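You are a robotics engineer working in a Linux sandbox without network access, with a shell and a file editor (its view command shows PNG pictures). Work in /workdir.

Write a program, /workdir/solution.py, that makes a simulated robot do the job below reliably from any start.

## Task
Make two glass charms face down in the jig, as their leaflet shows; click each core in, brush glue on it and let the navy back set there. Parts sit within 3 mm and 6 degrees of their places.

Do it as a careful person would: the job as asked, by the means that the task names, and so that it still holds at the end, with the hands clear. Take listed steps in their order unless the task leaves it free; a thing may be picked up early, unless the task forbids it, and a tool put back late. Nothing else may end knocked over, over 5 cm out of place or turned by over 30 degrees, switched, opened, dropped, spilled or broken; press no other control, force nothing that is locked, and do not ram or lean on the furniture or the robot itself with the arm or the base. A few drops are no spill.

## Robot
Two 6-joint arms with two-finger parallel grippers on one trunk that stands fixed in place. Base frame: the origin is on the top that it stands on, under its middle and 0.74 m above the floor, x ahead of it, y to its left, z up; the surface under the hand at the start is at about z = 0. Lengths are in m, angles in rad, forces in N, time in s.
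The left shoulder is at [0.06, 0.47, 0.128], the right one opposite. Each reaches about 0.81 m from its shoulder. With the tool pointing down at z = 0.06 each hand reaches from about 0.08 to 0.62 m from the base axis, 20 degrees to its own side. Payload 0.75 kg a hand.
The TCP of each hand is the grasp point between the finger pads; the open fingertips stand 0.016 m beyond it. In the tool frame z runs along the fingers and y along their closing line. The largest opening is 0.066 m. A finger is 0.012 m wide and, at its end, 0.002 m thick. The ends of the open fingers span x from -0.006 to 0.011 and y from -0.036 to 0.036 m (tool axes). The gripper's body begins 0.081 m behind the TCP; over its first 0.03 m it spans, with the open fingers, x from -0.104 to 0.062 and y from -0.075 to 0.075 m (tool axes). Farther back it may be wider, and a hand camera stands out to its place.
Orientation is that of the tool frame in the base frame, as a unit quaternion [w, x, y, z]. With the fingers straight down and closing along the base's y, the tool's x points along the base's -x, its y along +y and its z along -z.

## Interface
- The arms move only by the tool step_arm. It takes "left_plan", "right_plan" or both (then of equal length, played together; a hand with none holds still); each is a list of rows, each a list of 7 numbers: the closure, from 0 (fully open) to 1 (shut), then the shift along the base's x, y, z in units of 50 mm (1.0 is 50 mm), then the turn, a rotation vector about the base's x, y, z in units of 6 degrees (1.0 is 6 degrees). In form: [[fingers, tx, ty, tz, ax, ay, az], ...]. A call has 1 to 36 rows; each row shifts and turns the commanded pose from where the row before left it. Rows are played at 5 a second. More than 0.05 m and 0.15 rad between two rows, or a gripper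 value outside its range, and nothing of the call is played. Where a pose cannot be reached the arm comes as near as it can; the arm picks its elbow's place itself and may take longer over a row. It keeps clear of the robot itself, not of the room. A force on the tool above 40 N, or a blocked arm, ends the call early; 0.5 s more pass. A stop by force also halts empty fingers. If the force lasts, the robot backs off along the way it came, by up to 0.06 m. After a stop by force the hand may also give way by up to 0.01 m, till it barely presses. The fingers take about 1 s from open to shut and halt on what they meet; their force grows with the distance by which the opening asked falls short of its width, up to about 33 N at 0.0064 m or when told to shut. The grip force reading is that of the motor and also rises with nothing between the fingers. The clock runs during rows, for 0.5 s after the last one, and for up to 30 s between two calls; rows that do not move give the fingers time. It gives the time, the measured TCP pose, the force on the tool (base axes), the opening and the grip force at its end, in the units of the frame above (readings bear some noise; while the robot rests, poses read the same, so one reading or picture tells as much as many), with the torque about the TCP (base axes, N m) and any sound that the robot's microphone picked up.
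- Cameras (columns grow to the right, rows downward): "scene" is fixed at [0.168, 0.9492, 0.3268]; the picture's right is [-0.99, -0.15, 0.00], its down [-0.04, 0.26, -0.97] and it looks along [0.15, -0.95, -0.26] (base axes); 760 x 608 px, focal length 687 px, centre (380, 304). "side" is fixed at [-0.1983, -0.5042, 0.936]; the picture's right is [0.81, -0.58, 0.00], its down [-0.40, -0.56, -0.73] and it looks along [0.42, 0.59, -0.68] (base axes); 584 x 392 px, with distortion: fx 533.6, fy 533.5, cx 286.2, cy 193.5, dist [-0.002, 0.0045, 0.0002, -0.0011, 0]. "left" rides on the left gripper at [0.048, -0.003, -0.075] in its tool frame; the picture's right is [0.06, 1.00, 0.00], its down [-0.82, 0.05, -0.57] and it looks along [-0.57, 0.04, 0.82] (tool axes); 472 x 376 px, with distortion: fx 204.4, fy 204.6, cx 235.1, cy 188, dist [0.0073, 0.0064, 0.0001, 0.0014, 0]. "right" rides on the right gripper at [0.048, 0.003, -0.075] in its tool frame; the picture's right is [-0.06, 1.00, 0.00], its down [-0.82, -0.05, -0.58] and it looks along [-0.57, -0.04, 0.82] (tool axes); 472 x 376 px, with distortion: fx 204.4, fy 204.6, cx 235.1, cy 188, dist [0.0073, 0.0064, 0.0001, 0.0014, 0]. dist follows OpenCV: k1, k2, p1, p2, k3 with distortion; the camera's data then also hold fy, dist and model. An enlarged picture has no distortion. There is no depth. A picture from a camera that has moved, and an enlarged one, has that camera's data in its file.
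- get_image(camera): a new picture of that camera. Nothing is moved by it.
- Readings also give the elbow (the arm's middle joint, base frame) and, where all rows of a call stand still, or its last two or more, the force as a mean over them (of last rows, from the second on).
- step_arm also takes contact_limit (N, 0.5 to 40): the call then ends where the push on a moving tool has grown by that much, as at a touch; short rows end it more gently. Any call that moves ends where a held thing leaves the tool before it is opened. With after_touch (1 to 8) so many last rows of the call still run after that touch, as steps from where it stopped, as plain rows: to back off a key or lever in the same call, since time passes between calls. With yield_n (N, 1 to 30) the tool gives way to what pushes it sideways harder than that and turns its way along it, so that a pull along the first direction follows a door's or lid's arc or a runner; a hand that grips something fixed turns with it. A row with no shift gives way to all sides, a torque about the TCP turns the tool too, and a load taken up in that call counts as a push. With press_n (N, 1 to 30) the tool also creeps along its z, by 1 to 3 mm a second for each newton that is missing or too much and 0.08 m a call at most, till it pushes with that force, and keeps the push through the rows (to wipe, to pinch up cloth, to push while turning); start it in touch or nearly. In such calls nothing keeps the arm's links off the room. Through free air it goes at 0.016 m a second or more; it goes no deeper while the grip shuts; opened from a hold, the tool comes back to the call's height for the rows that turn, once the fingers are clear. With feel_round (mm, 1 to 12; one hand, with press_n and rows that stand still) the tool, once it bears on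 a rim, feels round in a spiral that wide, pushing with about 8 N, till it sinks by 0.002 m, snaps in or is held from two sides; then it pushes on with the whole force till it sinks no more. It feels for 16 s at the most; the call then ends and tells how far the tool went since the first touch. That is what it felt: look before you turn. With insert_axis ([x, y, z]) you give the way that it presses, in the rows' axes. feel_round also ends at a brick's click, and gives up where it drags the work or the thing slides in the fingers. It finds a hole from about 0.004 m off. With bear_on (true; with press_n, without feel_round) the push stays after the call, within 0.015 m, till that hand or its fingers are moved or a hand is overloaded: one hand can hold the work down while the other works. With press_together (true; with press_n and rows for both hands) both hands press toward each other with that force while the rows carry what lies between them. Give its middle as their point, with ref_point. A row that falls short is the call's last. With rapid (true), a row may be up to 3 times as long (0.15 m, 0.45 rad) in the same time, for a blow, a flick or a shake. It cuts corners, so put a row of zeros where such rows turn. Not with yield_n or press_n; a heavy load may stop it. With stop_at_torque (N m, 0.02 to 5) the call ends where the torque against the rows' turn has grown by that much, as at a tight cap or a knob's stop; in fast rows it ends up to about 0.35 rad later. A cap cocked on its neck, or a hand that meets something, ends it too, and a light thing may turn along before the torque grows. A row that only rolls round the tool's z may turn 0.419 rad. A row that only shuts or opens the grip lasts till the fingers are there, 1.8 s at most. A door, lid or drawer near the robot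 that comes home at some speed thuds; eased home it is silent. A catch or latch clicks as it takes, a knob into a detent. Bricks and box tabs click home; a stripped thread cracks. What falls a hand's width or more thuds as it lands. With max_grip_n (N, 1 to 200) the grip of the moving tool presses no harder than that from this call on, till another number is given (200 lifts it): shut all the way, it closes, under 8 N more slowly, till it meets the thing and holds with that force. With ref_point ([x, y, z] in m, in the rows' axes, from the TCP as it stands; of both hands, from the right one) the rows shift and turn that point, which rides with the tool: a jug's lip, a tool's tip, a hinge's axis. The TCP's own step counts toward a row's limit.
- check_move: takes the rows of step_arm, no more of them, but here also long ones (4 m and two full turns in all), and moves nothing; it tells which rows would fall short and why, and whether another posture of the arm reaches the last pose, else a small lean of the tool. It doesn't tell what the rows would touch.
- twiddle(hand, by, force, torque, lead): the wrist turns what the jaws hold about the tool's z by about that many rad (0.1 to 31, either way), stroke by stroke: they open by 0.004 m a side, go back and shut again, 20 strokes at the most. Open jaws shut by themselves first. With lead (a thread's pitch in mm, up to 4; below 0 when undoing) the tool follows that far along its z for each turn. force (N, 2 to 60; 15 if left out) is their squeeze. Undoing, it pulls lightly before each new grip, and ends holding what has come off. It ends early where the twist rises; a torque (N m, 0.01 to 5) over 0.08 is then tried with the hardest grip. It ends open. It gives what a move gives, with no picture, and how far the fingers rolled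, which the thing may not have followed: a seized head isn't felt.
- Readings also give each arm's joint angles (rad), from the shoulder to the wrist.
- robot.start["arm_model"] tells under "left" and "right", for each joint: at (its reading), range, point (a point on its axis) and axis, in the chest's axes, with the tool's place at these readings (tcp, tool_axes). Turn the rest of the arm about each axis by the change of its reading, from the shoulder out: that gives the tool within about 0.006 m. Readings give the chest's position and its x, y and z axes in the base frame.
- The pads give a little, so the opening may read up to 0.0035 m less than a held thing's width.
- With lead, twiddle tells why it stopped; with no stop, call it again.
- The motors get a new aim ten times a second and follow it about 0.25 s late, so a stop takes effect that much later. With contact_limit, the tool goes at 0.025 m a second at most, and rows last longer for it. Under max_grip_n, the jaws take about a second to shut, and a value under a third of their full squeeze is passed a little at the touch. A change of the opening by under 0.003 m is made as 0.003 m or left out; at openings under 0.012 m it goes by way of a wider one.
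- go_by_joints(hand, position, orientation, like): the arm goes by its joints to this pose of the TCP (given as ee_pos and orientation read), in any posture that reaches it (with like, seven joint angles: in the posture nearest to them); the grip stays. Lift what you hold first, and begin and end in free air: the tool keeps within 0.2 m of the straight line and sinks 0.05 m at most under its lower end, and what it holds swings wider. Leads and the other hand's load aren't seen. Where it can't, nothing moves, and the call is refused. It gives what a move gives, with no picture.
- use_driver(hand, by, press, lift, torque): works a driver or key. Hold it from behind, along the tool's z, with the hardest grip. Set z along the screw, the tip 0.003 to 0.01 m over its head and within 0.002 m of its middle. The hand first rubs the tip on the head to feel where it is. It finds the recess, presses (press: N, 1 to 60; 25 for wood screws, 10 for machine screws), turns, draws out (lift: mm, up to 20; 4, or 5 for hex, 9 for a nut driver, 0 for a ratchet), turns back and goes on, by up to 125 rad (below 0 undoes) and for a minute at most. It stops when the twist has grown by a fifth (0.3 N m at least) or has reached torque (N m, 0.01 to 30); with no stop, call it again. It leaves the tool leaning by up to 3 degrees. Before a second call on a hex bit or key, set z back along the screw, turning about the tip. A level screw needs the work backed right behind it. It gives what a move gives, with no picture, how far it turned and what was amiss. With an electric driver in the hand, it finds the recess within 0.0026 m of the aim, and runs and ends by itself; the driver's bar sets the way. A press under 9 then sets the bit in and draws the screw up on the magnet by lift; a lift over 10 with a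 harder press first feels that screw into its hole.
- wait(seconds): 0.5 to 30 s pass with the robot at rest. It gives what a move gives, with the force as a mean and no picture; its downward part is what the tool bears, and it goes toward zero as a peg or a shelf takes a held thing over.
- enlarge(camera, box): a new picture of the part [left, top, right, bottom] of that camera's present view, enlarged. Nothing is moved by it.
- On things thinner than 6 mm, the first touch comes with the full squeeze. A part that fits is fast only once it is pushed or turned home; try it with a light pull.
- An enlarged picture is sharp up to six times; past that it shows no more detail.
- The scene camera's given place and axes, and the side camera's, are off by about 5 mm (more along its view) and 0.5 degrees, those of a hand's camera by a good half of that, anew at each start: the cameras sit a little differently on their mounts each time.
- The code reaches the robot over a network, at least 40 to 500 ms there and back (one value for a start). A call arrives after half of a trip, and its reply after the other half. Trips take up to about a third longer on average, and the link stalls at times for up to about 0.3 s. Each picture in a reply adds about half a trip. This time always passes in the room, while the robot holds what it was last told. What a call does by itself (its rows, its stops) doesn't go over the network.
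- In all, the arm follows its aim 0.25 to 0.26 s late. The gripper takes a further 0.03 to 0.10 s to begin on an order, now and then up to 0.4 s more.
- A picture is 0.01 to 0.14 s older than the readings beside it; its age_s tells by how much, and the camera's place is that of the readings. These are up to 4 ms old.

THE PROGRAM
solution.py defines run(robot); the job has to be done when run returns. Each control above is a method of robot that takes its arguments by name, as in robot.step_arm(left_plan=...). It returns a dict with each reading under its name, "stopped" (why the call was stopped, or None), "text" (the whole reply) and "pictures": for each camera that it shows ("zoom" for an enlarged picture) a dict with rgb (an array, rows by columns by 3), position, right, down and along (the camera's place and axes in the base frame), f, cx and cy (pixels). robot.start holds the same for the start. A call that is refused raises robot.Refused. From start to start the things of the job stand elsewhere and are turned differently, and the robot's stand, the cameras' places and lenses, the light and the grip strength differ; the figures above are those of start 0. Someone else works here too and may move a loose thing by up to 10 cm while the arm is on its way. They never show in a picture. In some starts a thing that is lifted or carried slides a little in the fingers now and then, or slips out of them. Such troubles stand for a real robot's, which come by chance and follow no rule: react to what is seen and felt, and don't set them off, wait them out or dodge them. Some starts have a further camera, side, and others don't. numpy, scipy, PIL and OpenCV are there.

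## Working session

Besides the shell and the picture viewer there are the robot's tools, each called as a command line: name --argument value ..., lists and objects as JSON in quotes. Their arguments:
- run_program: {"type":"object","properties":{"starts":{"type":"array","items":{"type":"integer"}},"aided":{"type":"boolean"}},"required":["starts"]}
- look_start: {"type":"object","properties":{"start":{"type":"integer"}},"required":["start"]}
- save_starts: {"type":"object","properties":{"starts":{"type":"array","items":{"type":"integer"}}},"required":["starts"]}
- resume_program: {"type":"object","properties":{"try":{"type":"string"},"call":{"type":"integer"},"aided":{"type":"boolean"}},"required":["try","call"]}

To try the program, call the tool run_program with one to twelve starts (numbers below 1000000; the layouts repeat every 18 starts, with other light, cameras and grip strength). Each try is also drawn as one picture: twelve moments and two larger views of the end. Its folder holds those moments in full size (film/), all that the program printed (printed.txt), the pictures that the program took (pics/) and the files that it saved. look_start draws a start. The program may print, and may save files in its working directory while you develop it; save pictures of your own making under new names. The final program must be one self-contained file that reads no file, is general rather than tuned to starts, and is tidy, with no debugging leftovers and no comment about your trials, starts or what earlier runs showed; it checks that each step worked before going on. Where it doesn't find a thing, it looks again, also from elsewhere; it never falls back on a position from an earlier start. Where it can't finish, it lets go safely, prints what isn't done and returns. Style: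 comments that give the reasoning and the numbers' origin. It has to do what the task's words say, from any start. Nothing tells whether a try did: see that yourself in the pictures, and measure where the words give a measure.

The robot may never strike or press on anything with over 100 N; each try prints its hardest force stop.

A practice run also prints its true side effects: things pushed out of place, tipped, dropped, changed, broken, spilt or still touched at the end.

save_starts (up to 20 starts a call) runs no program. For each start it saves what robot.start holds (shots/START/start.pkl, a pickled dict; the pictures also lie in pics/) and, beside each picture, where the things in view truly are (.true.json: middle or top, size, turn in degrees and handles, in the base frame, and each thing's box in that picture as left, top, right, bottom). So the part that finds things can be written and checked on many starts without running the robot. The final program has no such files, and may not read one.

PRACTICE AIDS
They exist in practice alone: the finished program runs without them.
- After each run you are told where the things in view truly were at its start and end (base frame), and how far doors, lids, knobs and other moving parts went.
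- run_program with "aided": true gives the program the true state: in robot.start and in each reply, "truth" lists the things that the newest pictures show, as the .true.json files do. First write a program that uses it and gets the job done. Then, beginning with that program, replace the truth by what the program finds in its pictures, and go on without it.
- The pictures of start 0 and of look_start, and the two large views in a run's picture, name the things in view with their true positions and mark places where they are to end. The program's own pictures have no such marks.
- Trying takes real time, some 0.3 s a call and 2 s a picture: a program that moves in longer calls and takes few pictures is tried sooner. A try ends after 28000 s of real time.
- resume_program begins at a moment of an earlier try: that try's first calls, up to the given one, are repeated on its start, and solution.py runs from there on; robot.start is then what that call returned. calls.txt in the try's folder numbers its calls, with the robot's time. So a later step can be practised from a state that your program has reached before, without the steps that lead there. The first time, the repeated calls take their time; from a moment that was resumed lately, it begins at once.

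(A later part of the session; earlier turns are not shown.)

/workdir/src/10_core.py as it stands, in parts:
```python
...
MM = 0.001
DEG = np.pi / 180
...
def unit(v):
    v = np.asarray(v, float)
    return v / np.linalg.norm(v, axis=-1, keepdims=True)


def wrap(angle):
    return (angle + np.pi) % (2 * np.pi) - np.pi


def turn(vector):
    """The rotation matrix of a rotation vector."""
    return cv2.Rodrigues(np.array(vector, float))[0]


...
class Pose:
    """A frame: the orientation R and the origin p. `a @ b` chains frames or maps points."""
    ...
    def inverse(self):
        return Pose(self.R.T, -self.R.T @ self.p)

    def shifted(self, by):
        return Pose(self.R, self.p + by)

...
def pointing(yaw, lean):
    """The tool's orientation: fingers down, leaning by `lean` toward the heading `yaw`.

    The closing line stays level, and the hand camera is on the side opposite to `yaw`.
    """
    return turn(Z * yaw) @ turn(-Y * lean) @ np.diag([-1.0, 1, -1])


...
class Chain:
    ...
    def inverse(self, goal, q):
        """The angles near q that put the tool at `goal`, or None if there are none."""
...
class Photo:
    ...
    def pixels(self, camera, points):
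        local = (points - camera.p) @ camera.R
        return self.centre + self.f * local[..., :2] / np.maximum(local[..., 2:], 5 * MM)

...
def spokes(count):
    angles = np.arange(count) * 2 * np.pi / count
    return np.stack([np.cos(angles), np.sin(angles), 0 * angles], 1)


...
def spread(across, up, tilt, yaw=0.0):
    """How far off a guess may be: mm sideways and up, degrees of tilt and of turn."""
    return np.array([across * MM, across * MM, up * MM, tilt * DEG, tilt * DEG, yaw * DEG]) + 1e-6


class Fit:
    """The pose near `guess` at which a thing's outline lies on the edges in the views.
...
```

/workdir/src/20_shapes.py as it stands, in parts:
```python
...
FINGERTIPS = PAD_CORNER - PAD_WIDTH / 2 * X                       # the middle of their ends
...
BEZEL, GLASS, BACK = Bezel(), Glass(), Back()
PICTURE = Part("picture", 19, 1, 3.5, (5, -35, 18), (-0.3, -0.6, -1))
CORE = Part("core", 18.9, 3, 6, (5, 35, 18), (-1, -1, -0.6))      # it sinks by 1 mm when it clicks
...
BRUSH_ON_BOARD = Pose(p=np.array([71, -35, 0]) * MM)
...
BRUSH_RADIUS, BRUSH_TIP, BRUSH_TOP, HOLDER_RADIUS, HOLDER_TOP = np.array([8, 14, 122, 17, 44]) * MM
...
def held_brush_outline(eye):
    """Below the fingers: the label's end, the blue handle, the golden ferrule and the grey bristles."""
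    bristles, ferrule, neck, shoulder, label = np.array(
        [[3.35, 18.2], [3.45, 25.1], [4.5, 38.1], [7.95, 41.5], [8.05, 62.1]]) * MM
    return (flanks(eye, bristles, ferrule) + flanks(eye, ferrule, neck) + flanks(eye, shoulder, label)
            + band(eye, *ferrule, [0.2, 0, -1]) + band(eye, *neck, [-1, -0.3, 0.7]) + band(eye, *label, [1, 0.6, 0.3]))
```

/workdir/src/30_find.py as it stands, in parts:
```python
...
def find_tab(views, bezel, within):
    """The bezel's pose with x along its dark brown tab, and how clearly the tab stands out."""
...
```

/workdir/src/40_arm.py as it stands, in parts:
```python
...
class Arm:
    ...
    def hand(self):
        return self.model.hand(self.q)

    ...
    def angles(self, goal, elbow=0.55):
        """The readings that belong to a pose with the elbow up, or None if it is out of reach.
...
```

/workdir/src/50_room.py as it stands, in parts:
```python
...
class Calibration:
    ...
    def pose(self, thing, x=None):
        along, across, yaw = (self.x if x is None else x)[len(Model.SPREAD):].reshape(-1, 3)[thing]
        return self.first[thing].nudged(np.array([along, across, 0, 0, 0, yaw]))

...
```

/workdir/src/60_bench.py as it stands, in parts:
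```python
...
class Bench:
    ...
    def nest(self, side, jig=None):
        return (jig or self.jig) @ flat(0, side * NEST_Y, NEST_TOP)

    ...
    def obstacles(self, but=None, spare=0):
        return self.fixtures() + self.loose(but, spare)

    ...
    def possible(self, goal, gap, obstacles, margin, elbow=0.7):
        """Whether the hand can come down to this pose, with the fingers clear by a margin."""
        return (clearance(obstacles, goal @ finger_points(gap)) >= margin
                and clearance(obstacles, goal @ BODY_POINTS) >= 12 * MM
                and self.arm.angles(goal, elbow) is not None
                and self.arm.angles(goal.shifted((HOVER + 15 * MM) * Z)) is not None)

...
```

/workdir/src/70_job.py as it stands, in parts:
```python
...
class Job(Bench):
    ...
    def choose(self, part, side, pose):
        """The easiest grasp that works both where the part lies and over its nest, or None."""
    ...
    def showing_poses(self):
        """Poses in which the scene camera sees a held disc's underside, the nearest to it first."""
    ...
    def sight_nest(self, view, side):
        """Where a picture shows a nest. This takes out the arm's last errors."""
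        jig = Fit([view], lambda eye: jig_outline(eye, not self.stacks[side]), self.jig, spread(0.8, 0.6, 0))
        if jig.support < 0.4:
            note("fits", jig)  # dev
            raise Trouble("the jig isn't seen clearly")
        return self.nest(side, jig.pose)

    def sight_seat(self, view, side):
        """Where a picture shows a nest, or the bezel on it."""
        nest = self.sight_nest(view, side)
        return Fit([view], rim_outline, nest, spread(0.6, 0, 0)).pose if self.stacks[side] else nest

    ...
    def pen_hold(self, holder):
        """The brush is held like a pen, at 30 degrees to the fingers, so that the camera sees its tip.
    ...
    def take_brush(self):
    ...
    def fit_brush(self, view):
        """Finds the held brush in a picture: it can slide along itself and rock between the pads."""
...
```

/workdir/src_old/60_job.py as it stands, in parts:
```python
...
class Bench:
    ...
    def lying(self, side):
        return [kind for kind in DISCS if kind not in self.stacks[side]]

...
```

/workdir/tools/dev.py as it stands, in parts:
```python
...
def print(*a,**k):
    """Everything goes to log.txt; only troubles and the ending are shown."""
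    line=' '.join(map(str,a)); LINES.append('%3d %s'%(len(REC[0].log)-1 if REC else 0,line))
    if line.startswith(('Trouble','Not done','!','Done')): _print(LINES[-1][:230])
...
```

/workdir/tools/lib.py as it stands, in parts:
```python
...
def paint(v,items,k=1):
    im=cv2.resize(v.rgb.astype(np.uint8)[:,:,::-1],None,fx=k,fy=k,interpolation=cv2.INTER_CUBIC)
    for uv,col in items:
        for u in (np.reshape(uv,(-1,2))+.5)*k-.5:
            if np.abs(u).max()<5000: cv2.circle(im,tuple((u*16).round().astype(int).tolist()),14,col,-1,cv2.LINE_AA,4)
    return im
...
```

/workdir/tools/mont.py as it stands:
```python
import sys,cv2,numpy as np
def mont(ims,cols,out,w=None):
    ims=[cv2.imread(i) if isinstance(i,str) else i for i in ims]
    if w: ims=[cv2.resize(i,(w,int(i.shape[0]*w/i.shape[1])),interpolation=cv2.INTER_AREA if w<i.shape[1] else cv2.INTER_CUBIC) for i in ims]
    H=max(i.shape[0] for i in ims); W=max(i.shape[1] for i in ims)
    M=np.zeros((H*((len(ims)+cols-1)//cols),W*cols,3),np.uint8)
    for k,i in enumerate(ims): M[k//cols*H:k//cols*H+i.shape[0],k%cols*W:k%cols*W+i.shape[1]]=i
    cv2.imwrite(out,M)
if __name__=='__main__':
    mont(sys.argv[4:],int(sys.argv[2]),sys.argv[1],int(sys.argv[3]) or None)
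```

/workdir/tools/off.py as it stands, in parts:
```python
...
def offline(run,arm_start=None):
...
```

```bash
cd /workdir && cat > tools/c5.py <<'E'
from off import *
J,V,N=offline('108_start124'); arm=J.arm
J.stacks={1:[BEZEL,GLASS,PICTURE,CORE],-1:[BEZEL,GLASS,PICTURE,CORE]}
i=N.index(421); print(N[i-10:i+4])
for stand,helds,side in [(N[i-9],[N[i-8],N[i-7]],1),(421,[433,457,460,485,488,655],-1)]:
    v=V(stand,.05); arm.look=lambda *a:v
    J.hover=lambda g:None; arm.shift=lambda *a,**k:None; arm.rise=lambda *a:None
    def settle(point,place,within):
        R=J.pen_hold(J.boards[-1]@BRUSH_ON_BOARD); arm.q=arm.angles(Pose(R,place-R@point))
    arm.settle=settle; arm.shut=lambda f:setattr(arm,'gap',.015)
    try: J.take_brush()
    except Trouble as e: print(e); continue
    print('held', J.brush.R[:,2].round(2), (J.brush@(BRUSH_TIP*Z)*1e3).round(1))
    for h in helds:
        w=V(h,.0145)
        try: J.fit_brush(w)
        except Trouble as e: print(e)
        print(h,'held', J.brush.R[:,2].round(2), (J.brush@(BRUSH_TIP*Z)*1e3).round(1),'seat',((J.sight_seat(w,side).p-J.nest(side).p)*1e3).round(1))
E
cat > tools/c6.py <<'E'
from off import *
J,V,N=offline('108_start120'); arm=J.arm
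eye=np.array(J.robot.start['pictures']['scene']['position']); arm.gap=.037
print('old',len(J.showing_poses()))
obst=J.obstacles(); out=[]
for x,y,z in product((.12,.2,.27,.34),(0,.1,.2,.3,.38,.45,.55),(.13,.2,.28)):
    place=np.array([x,y,z]); ray=unit(eye-place); h=np.arctan2(ray[1],ray[0])
    for asl in (30,40,50,58):
        for roll in (0,180):
            lean=np.arccos(-ray[2])-asl*DEG
            p=Pose(pointing(h,lean)@turn(Z*roll*DEG),place)
            if J.possible(p,arm.gap,obst,.02): out.append((x,y,z,asl,roll,round(lean/DEG),round(np.linalg.norm(eye-place),2),arm.angles(p).round(2)))
for o in out[:60]: print(o)
print(len(out))
E
cat > tools/c7.py <<'E'
from off import *
J,V,N=offline('108_start123'); arm=J.arm
J.stacks={1:[BEZEL],-1:[BEZEL]}
for i in (168,283,287):
    v=V(i); nest=J.sight_nest(v,1)
    s=Fit([v],rim_outline,nest,spread(.4,0,0)); print(i,'seated',round(s.support,2))
    import time; t=time.time()
    fits=[Fit([v],rim_outline,nest.shifted(o+2*MM*Z),spread(3.5,1,4)) for o in [0*X,*(8*MM*spokes(6)),*(16*MM*spokes(10))]]
    f=max(fits,key=lambda f:f.support); f=Fit([v],rim_outline,f.pose,spread(1,1,3)); print('  lifted',round(f.support,2),((f.pose.p-nest.p)*1e3).round(1),round(f.pose.slant/DEG),time.time()-t)
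    tb,c=find_tab([v],f.pose,180); print('  tab',round(wrap(tb.yaw-nest.yaw)/DEG),c)
    st=J.stacks[1]; J.stacks[1]=[]; J.lying={k:p for k,p in J.lying.items() if k[0] is not BEZEL}; print('  grasp',J.choose(BEZEL,1,tb) is not None); J.stacks[1]=st
E
(timeout 200 python tools/c5.py > /tmp/o5 2>&1 &  timeout 200 python tools/c6.py > /tmp/o6 2>&1 & timeout 200 python tools/c7.py > /tmp/o7 2>&1; wait); cat /tmp/o5 /tmp/o6 /tmp/o7
```

```text
[323, 338, 348, 370, 375, 381, 386, 397, 404, 416, 421, 433, 457, 460]
  brush lean 30
  holder [ 0.36 -0.66 -0.43] 0.92
  standing 0.92 1
held [-0.48 -0.   -0.88] [30.1  0.  53. ]
  brush tip moved [2.01 0.16 6.7 ] 0.72
348 held [-0.56  0.01 -0.83] [32.1  0.2 59.7] seat [ 0.   0.3 -0. ]
  brush tip moved [0.03 0.03 0.32] 0.74
370 held [-0.56  0.01 -0.83] [32.1  0.2 60. ] seat [-0.   0.3 -0. ]
  brush lean 30
  holder [ 0.26  2.89 -0.42] 0.92
  standing 0.89 2
held [-0.49 -0.   -0.87] [30.3  0.  52.9]
  brush tip moved [-1.    0.06  3.29] 0.83
433 held [-0.54  0.01 -0.84] [29.3  0.1 56.2] seat [-0.1 -0.4  0.9]
  brush tip moved [-0.04  0.23  0.07] 0.78
457 held [-0.54  0.   -0.84] [29.3  0.3 56.2] seat [ 0.3 -0.2  0.7]
  brush tip moved [ 0.03 -0.15  0.14] 0.77
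460 held [-0.55  0.01 -0.84] [29.3  0.1 56.4] seat [-0.  -0.3  0.7]
  brush tip moved [ 0.07  0.08 -2.9 ] 0.82
485 held [-0.52 -0.01 -0.85] [29.4  0.2 53.5] seat [ 0.2 -0.   0.7]
  brush tip moved [ 0.03  0.04 -0.16] 0.8
488 held [-0.52 -0.01 -0.85] [29.4  0.3 53.3] seat [ 0.1 -0.3  1. ]
  brush tip moved [-0.4  -0.14 -0.49] 0.74
655 held [-0.52 -0.01 -0.85] [29.   0.1 52.8] seat [ 0.1 -0.2  0.9]
old 0
(0.2, 0.45, 0.13, 58, 0, 68, np.float64(0.68), array([ 0.57,  0.11,  2.26, -0.29,  1.94,  2.88]))
(0.2, 0.45, 0.13, 58, 180, 68, np.float64(0.68), array([ 0.57,  0.11,  2.26, -0.29,  1.94, -0.27]))
(0.2, 0.55, 0.13, 50, 0, 80, np.float64(0.62), array([ 0.2 ,  0.19,  2.35, -0.57,  1.92,  2.79]))
(0.2, 0.55, 0.13, 50, 180, 80, np.float64(0.62), array([ 0.2 ,  0.19,  2.35, -0.57,  1.92, -0.36]))
(0.2, 0.55, 0.13, 58, 0, 72, np.float64(0.62), array([ 0.18,  0.09,  2.35, -0.55,  1.86,  2.74]))
(0.2, 0.55, 0.13, 58, 180, 72, np.float64(0.62), array([ 0.18,  0.09,  2.35, -0.55,  1.86, -0.4 ]))
(0.27, 0.55, 0.13, 58, 0, 69, np.float64(0.66), array([ 0.1 ,  0.26,  2.05, -0.54,  1.93,  2.67]))
(0.27, 0.55, 0.13, 58, 180, 69, np.float64(0.66), array([ 0.1 ,  0.26,  2.05, -0.54,  1.93, -0.47]))
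8
168 seated 0.2
  lifted 0.96 [16.  -9.9 -0.7] 0 1.685011386871338
  tab -26 0.59165586836184
  grasp True
283 seated 0.25
  lifted 0.92 [15.9 -9.5  0.9] 2 1.3072125911712646
  tab -27 0.5046868464929477
  grasp True
287 seated 0.23
  lifted 0.83 [15.5 -9.8  0.1] 1 0.802670955657959
  tab -27 0.5575278415535376
  grasp True
```

```bash
cd /workdir && cat > tools/c8.py <<'E'
from off import *
import pickle
J,V,N=offline('108_start124'); arm=J.arm
ims=[]
for h,tips in [(348,[(32.1,59.7,-.56),(30.1,53,-.48)]),(433,[(29.3,56.2,-.54),(29.4,53.4,-.52)]),(655,[(29,52.8,-.52),(27.5,49.5,-.52)])]:
    w=V(h,.0145); hand=arm.hand
    for x,z,ax in tips:
        a=np.array([ax,0,-np.sqrt(1-ax*ax)]); R=np.stack([np.cross(Y,a),Y,a],1)
        b=hand@Pose(R,np.array([x,0.1,z])*MM-BRUSH_TIP*a); eye=b.inverse()@w.camera
        uv=w.pixels(eye,held_brush_outline(eye.p).points); tip=w.pixels(eye,np.array([[0,0,BRUSH_TIP]]))
        im=paint(w,[(uv,(255,0,255)),(tip,(0,255,255))],3); c=(tip[0]*3).astype(int)
        ims.append(im[max(c[1]-60,0):max(c[1]-60,0)+560,c[0]-150:c[0]+150])
        print(h,'fingertips px',w.pixels(w.model.mount,FINGERTIPS),w.f)
cv2.imwrite('/tmp/c8.png',np.hstack([cv2.resize(np.asarray(i,np.uint8),(300,560)) for i in ims])[:,:,::-1])
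E
timeout 100 python tools/c8.py; grep -n "def paint" -A8 tools/lib.py; sed -n '385,420p' runs/108_start124/calls.txt | tr '\n' ';'; grep -h "brush tip moved" runs/*/log.txt | awk '{$1="";print}' | head -60 | cut -c18- | tr '\n' ';'; grep -h "glued" runs/*/log.txt | awk '{print $3}' | sort -n | tr '\n' ' '
```

```text
348 fingertips px [239.05 297.6 ] 403.7
348 fingertips px [239.05 297.6 ] 403.7
433 fingertips px [234.22 293.66] 398.2
433 fingertips px [234.22 293.66] 398.2
655 fingertips px [231.65 312.83] 424.2
655 fingertips px [231.65 312.83] 424.2
30:def paint(v,items,k=1):
31-    im=cv2.resize(v.rgb.astype(np.uint8)[:,:,::-1],None,fx=k,fy=k,interpolation=cv2.INTER_CUBIC)
32-    for uv,col in items:
33-        for u in (np.reshape(uv,(-1,2))+.5)*k-.5:
34-            if np.abs(u).max()<5000: cv2.circle(im,tuple((u*16).round().astype(int).tolist()),14,col,-1,cv2.LINE_AA,4)
35-    return im
36-def setup(run):
37-    """log, model, jig, dict call->view"""
38-    log=load('runs/'+run); N=notes('runs/'+run); c=next(n for n in N if n[0]=='cal'); m=Model(log[0][2]); m.set(c[1])
385 985.1 s step_arm;386 987.8 s step_arm;387 989.4 s step_arm;388 994.1 s step_arm;389 998.8 s step_arm;390 1003.5 s step_arm;391 1008.1 s step_arm;392 1012.8 s step_arm;393 1015.5 s step_arm;394 1017.1 s step_arm;395 1021.8 s step_arm;396 1026.5 s step_arm;397 1031.2 s step_arm;398 1035.9 s step_arm;399 1040.5 s step_arm;400 1043.2 s step_arm;401 1044.9 s step_arm;402 1046.0 s step_arm;403 1050.6 s step_arm;404 1050.8 s enlarge;405 1051.8 s step_arm;406 1056.4 s step_arm;407 1056.6 s enlarge;408 1061.5 s step_arm;409 1066.2 s step_arm;410 1070.8 s step_arm;411 1075.5 s step_arm;412 1078.2 s step_arm;413 1079.9 s step_arm;414 1084.5 s step_arm;415 1089.2 s step_arm;416 1093.9 s step_arm;417 1098.6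 s step_arm;418 1103.3 s step_arm;419 1105.9 s step_arm;420 1107.6 s step_arm;[ 0.56 -0.44 0.49] 0.81;[0.35 0.19 0.47] 0.82;[-0.34 0.19 -0.18] 0.83;[ 0.38 -0.06 -0.01] 0.83;[ 0.08 -0.11 0.32] 0.89;[-0.43 -0.27 0.34] 0.79;[0.9 0.57 0.05] 0.82;[ 2.32 -0.25 0.02] 0.83;[-3.85 -0.47 1.4 ] 0.81;[2.72 0.42 2.42] 0.85;[-0.34 0.04 0.58] 0.85;[-0.12 0. 1.21] 0.87;[ 0.32 -0.09 -0.01] 0.83;[0.25 0.17 0.11] 0.86;[-0.42 0.11 0.03] 0.82;[ 1.47 -0.58 0.48] 0.84;[ 0.91 -0.13 0.13] 0.82;[-0.15 0.66 0.47] 0.79;[ 0.66 -0.06 -0.26] 0.8;[-0.25 0.08 0.24] 0.77;[-0.47 0.22 0.41] 0.91;[ 0.76 -0.48 -0.07] 0.82;[-0.16 0.47 0.35] 0.82;[-0.39 -0.12 -0.18] 0.83;[ 0.08 0.93 -0.21] 0.84;[-0.11 -0.62 3.14] 0.83;[0.74 0.29 1.4 ] 0.87;[0.89 1.09 0.74] 0.89;[ 0.32 -0.52 -0. ] 0.82;[-0.3 -0.57 0.01] 0.84;[ 1.29 -0.48 0.17] 0.83;[0.31 0.27 0.07] 0.83;[ 0.57 -0.14 1.24] 0.82;[ 1.12 -0.1 0.23] 0.82;[-0.29 -0.24 0.09] 0.86;[0.94 0.42 1.43] 0.83;[ 1.33 0.01 -0.4 ] 0.81;[-0.79 -0.28 2.43] 0.81;[-0.1 -0.33 0.72] 0.85;[ 0.68 -0.1 0.5 ] 0.77;[ 1.27 -0.15 -0.85] 0.86;[ 0.26 0.07 -0.06] 0.89;[ 0.79 -0.28 0.41] 0.81;[-0.29 0.25 0.14] 0.86;[-0.24 0.11 0.62] 0.86;[-0.37 0.27 -0.34] 0.81;[ 0.31 -0.33 0.45] 0.86;[-0.26 0.2 0.16] 0.88;[0.66 0.54 0.36] 0.87;[-0.18 -0.31 0.42] 0.91;[-0.17 0.05 0. ] 0.87;[ 0.73 0.23 -0.16] 0.82;[ 0.16 -0.12 -0.16] 0.83;[-0.41 -0.3 0.58] 0.9;[ 0.94 -0.06 0.38] 0.79;[2.69 0.03 0.32] 0.8;[-0.44 0.15 0.27] 0.91;[ 0.21 0.63 -0.28] 0.77;[ 0.41 -0.38 0.33] 0.79;[-0.3 -0.09 0.89] 0.8;0.09 0.11 0.12 0.13 0.14 0.14 0.14 0.14 0.14 0.14 0.14 0.14 0.15 0.15 0.15 0.16 0.16 0.16 0.16 0.16 0.16 0.16 0.16 0.17 0.17 0.17 0.17 0.17 0.17 0.17 0.17 0.17 0.17 0.17 0.17 0.18 0.18 0.18 0.18 0.18 0.18 0.18 0.18 0.19 0.19 0.19 0.19 0.19 0.19 0.19 0.19 0.2 0.2 0.2 0.2 0.2 0.21 0.21 0.21 0.21 0.21 0.21 0.22 0.22 0.22 0.22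 0.22 0.22 0.22 0.22 0.22 0.22 0.23 0.23 0.23 0.23 0.23 0.23 0.23 0.23 0.23 0.23 0.24 0.24 0.24 0.24 0.24 0.24 0.24 0.24 0.25 0.25 0.25 0.25 0.25 0.25 0.26 0.26 0.26 0.26 0.26 0.26 0.26 0.26 0.26 0.26 0.26 0.26 0.27 0.27 0.27 0.27 0.27 0.27 0.27 0.28 0.28 0.28 0.28 0.28 0.28 0.28 0.29 0.29 0.29 0.29 0.29 0.29 0.3 0.3 0.3 0.3 0.3 0.31 0.31 0.31 0.32 0.32 0.32 0.32 0.32 0.34 0.34 0.35 0.36 0.36 0.37 0.4 0.41 35 124 207 
```

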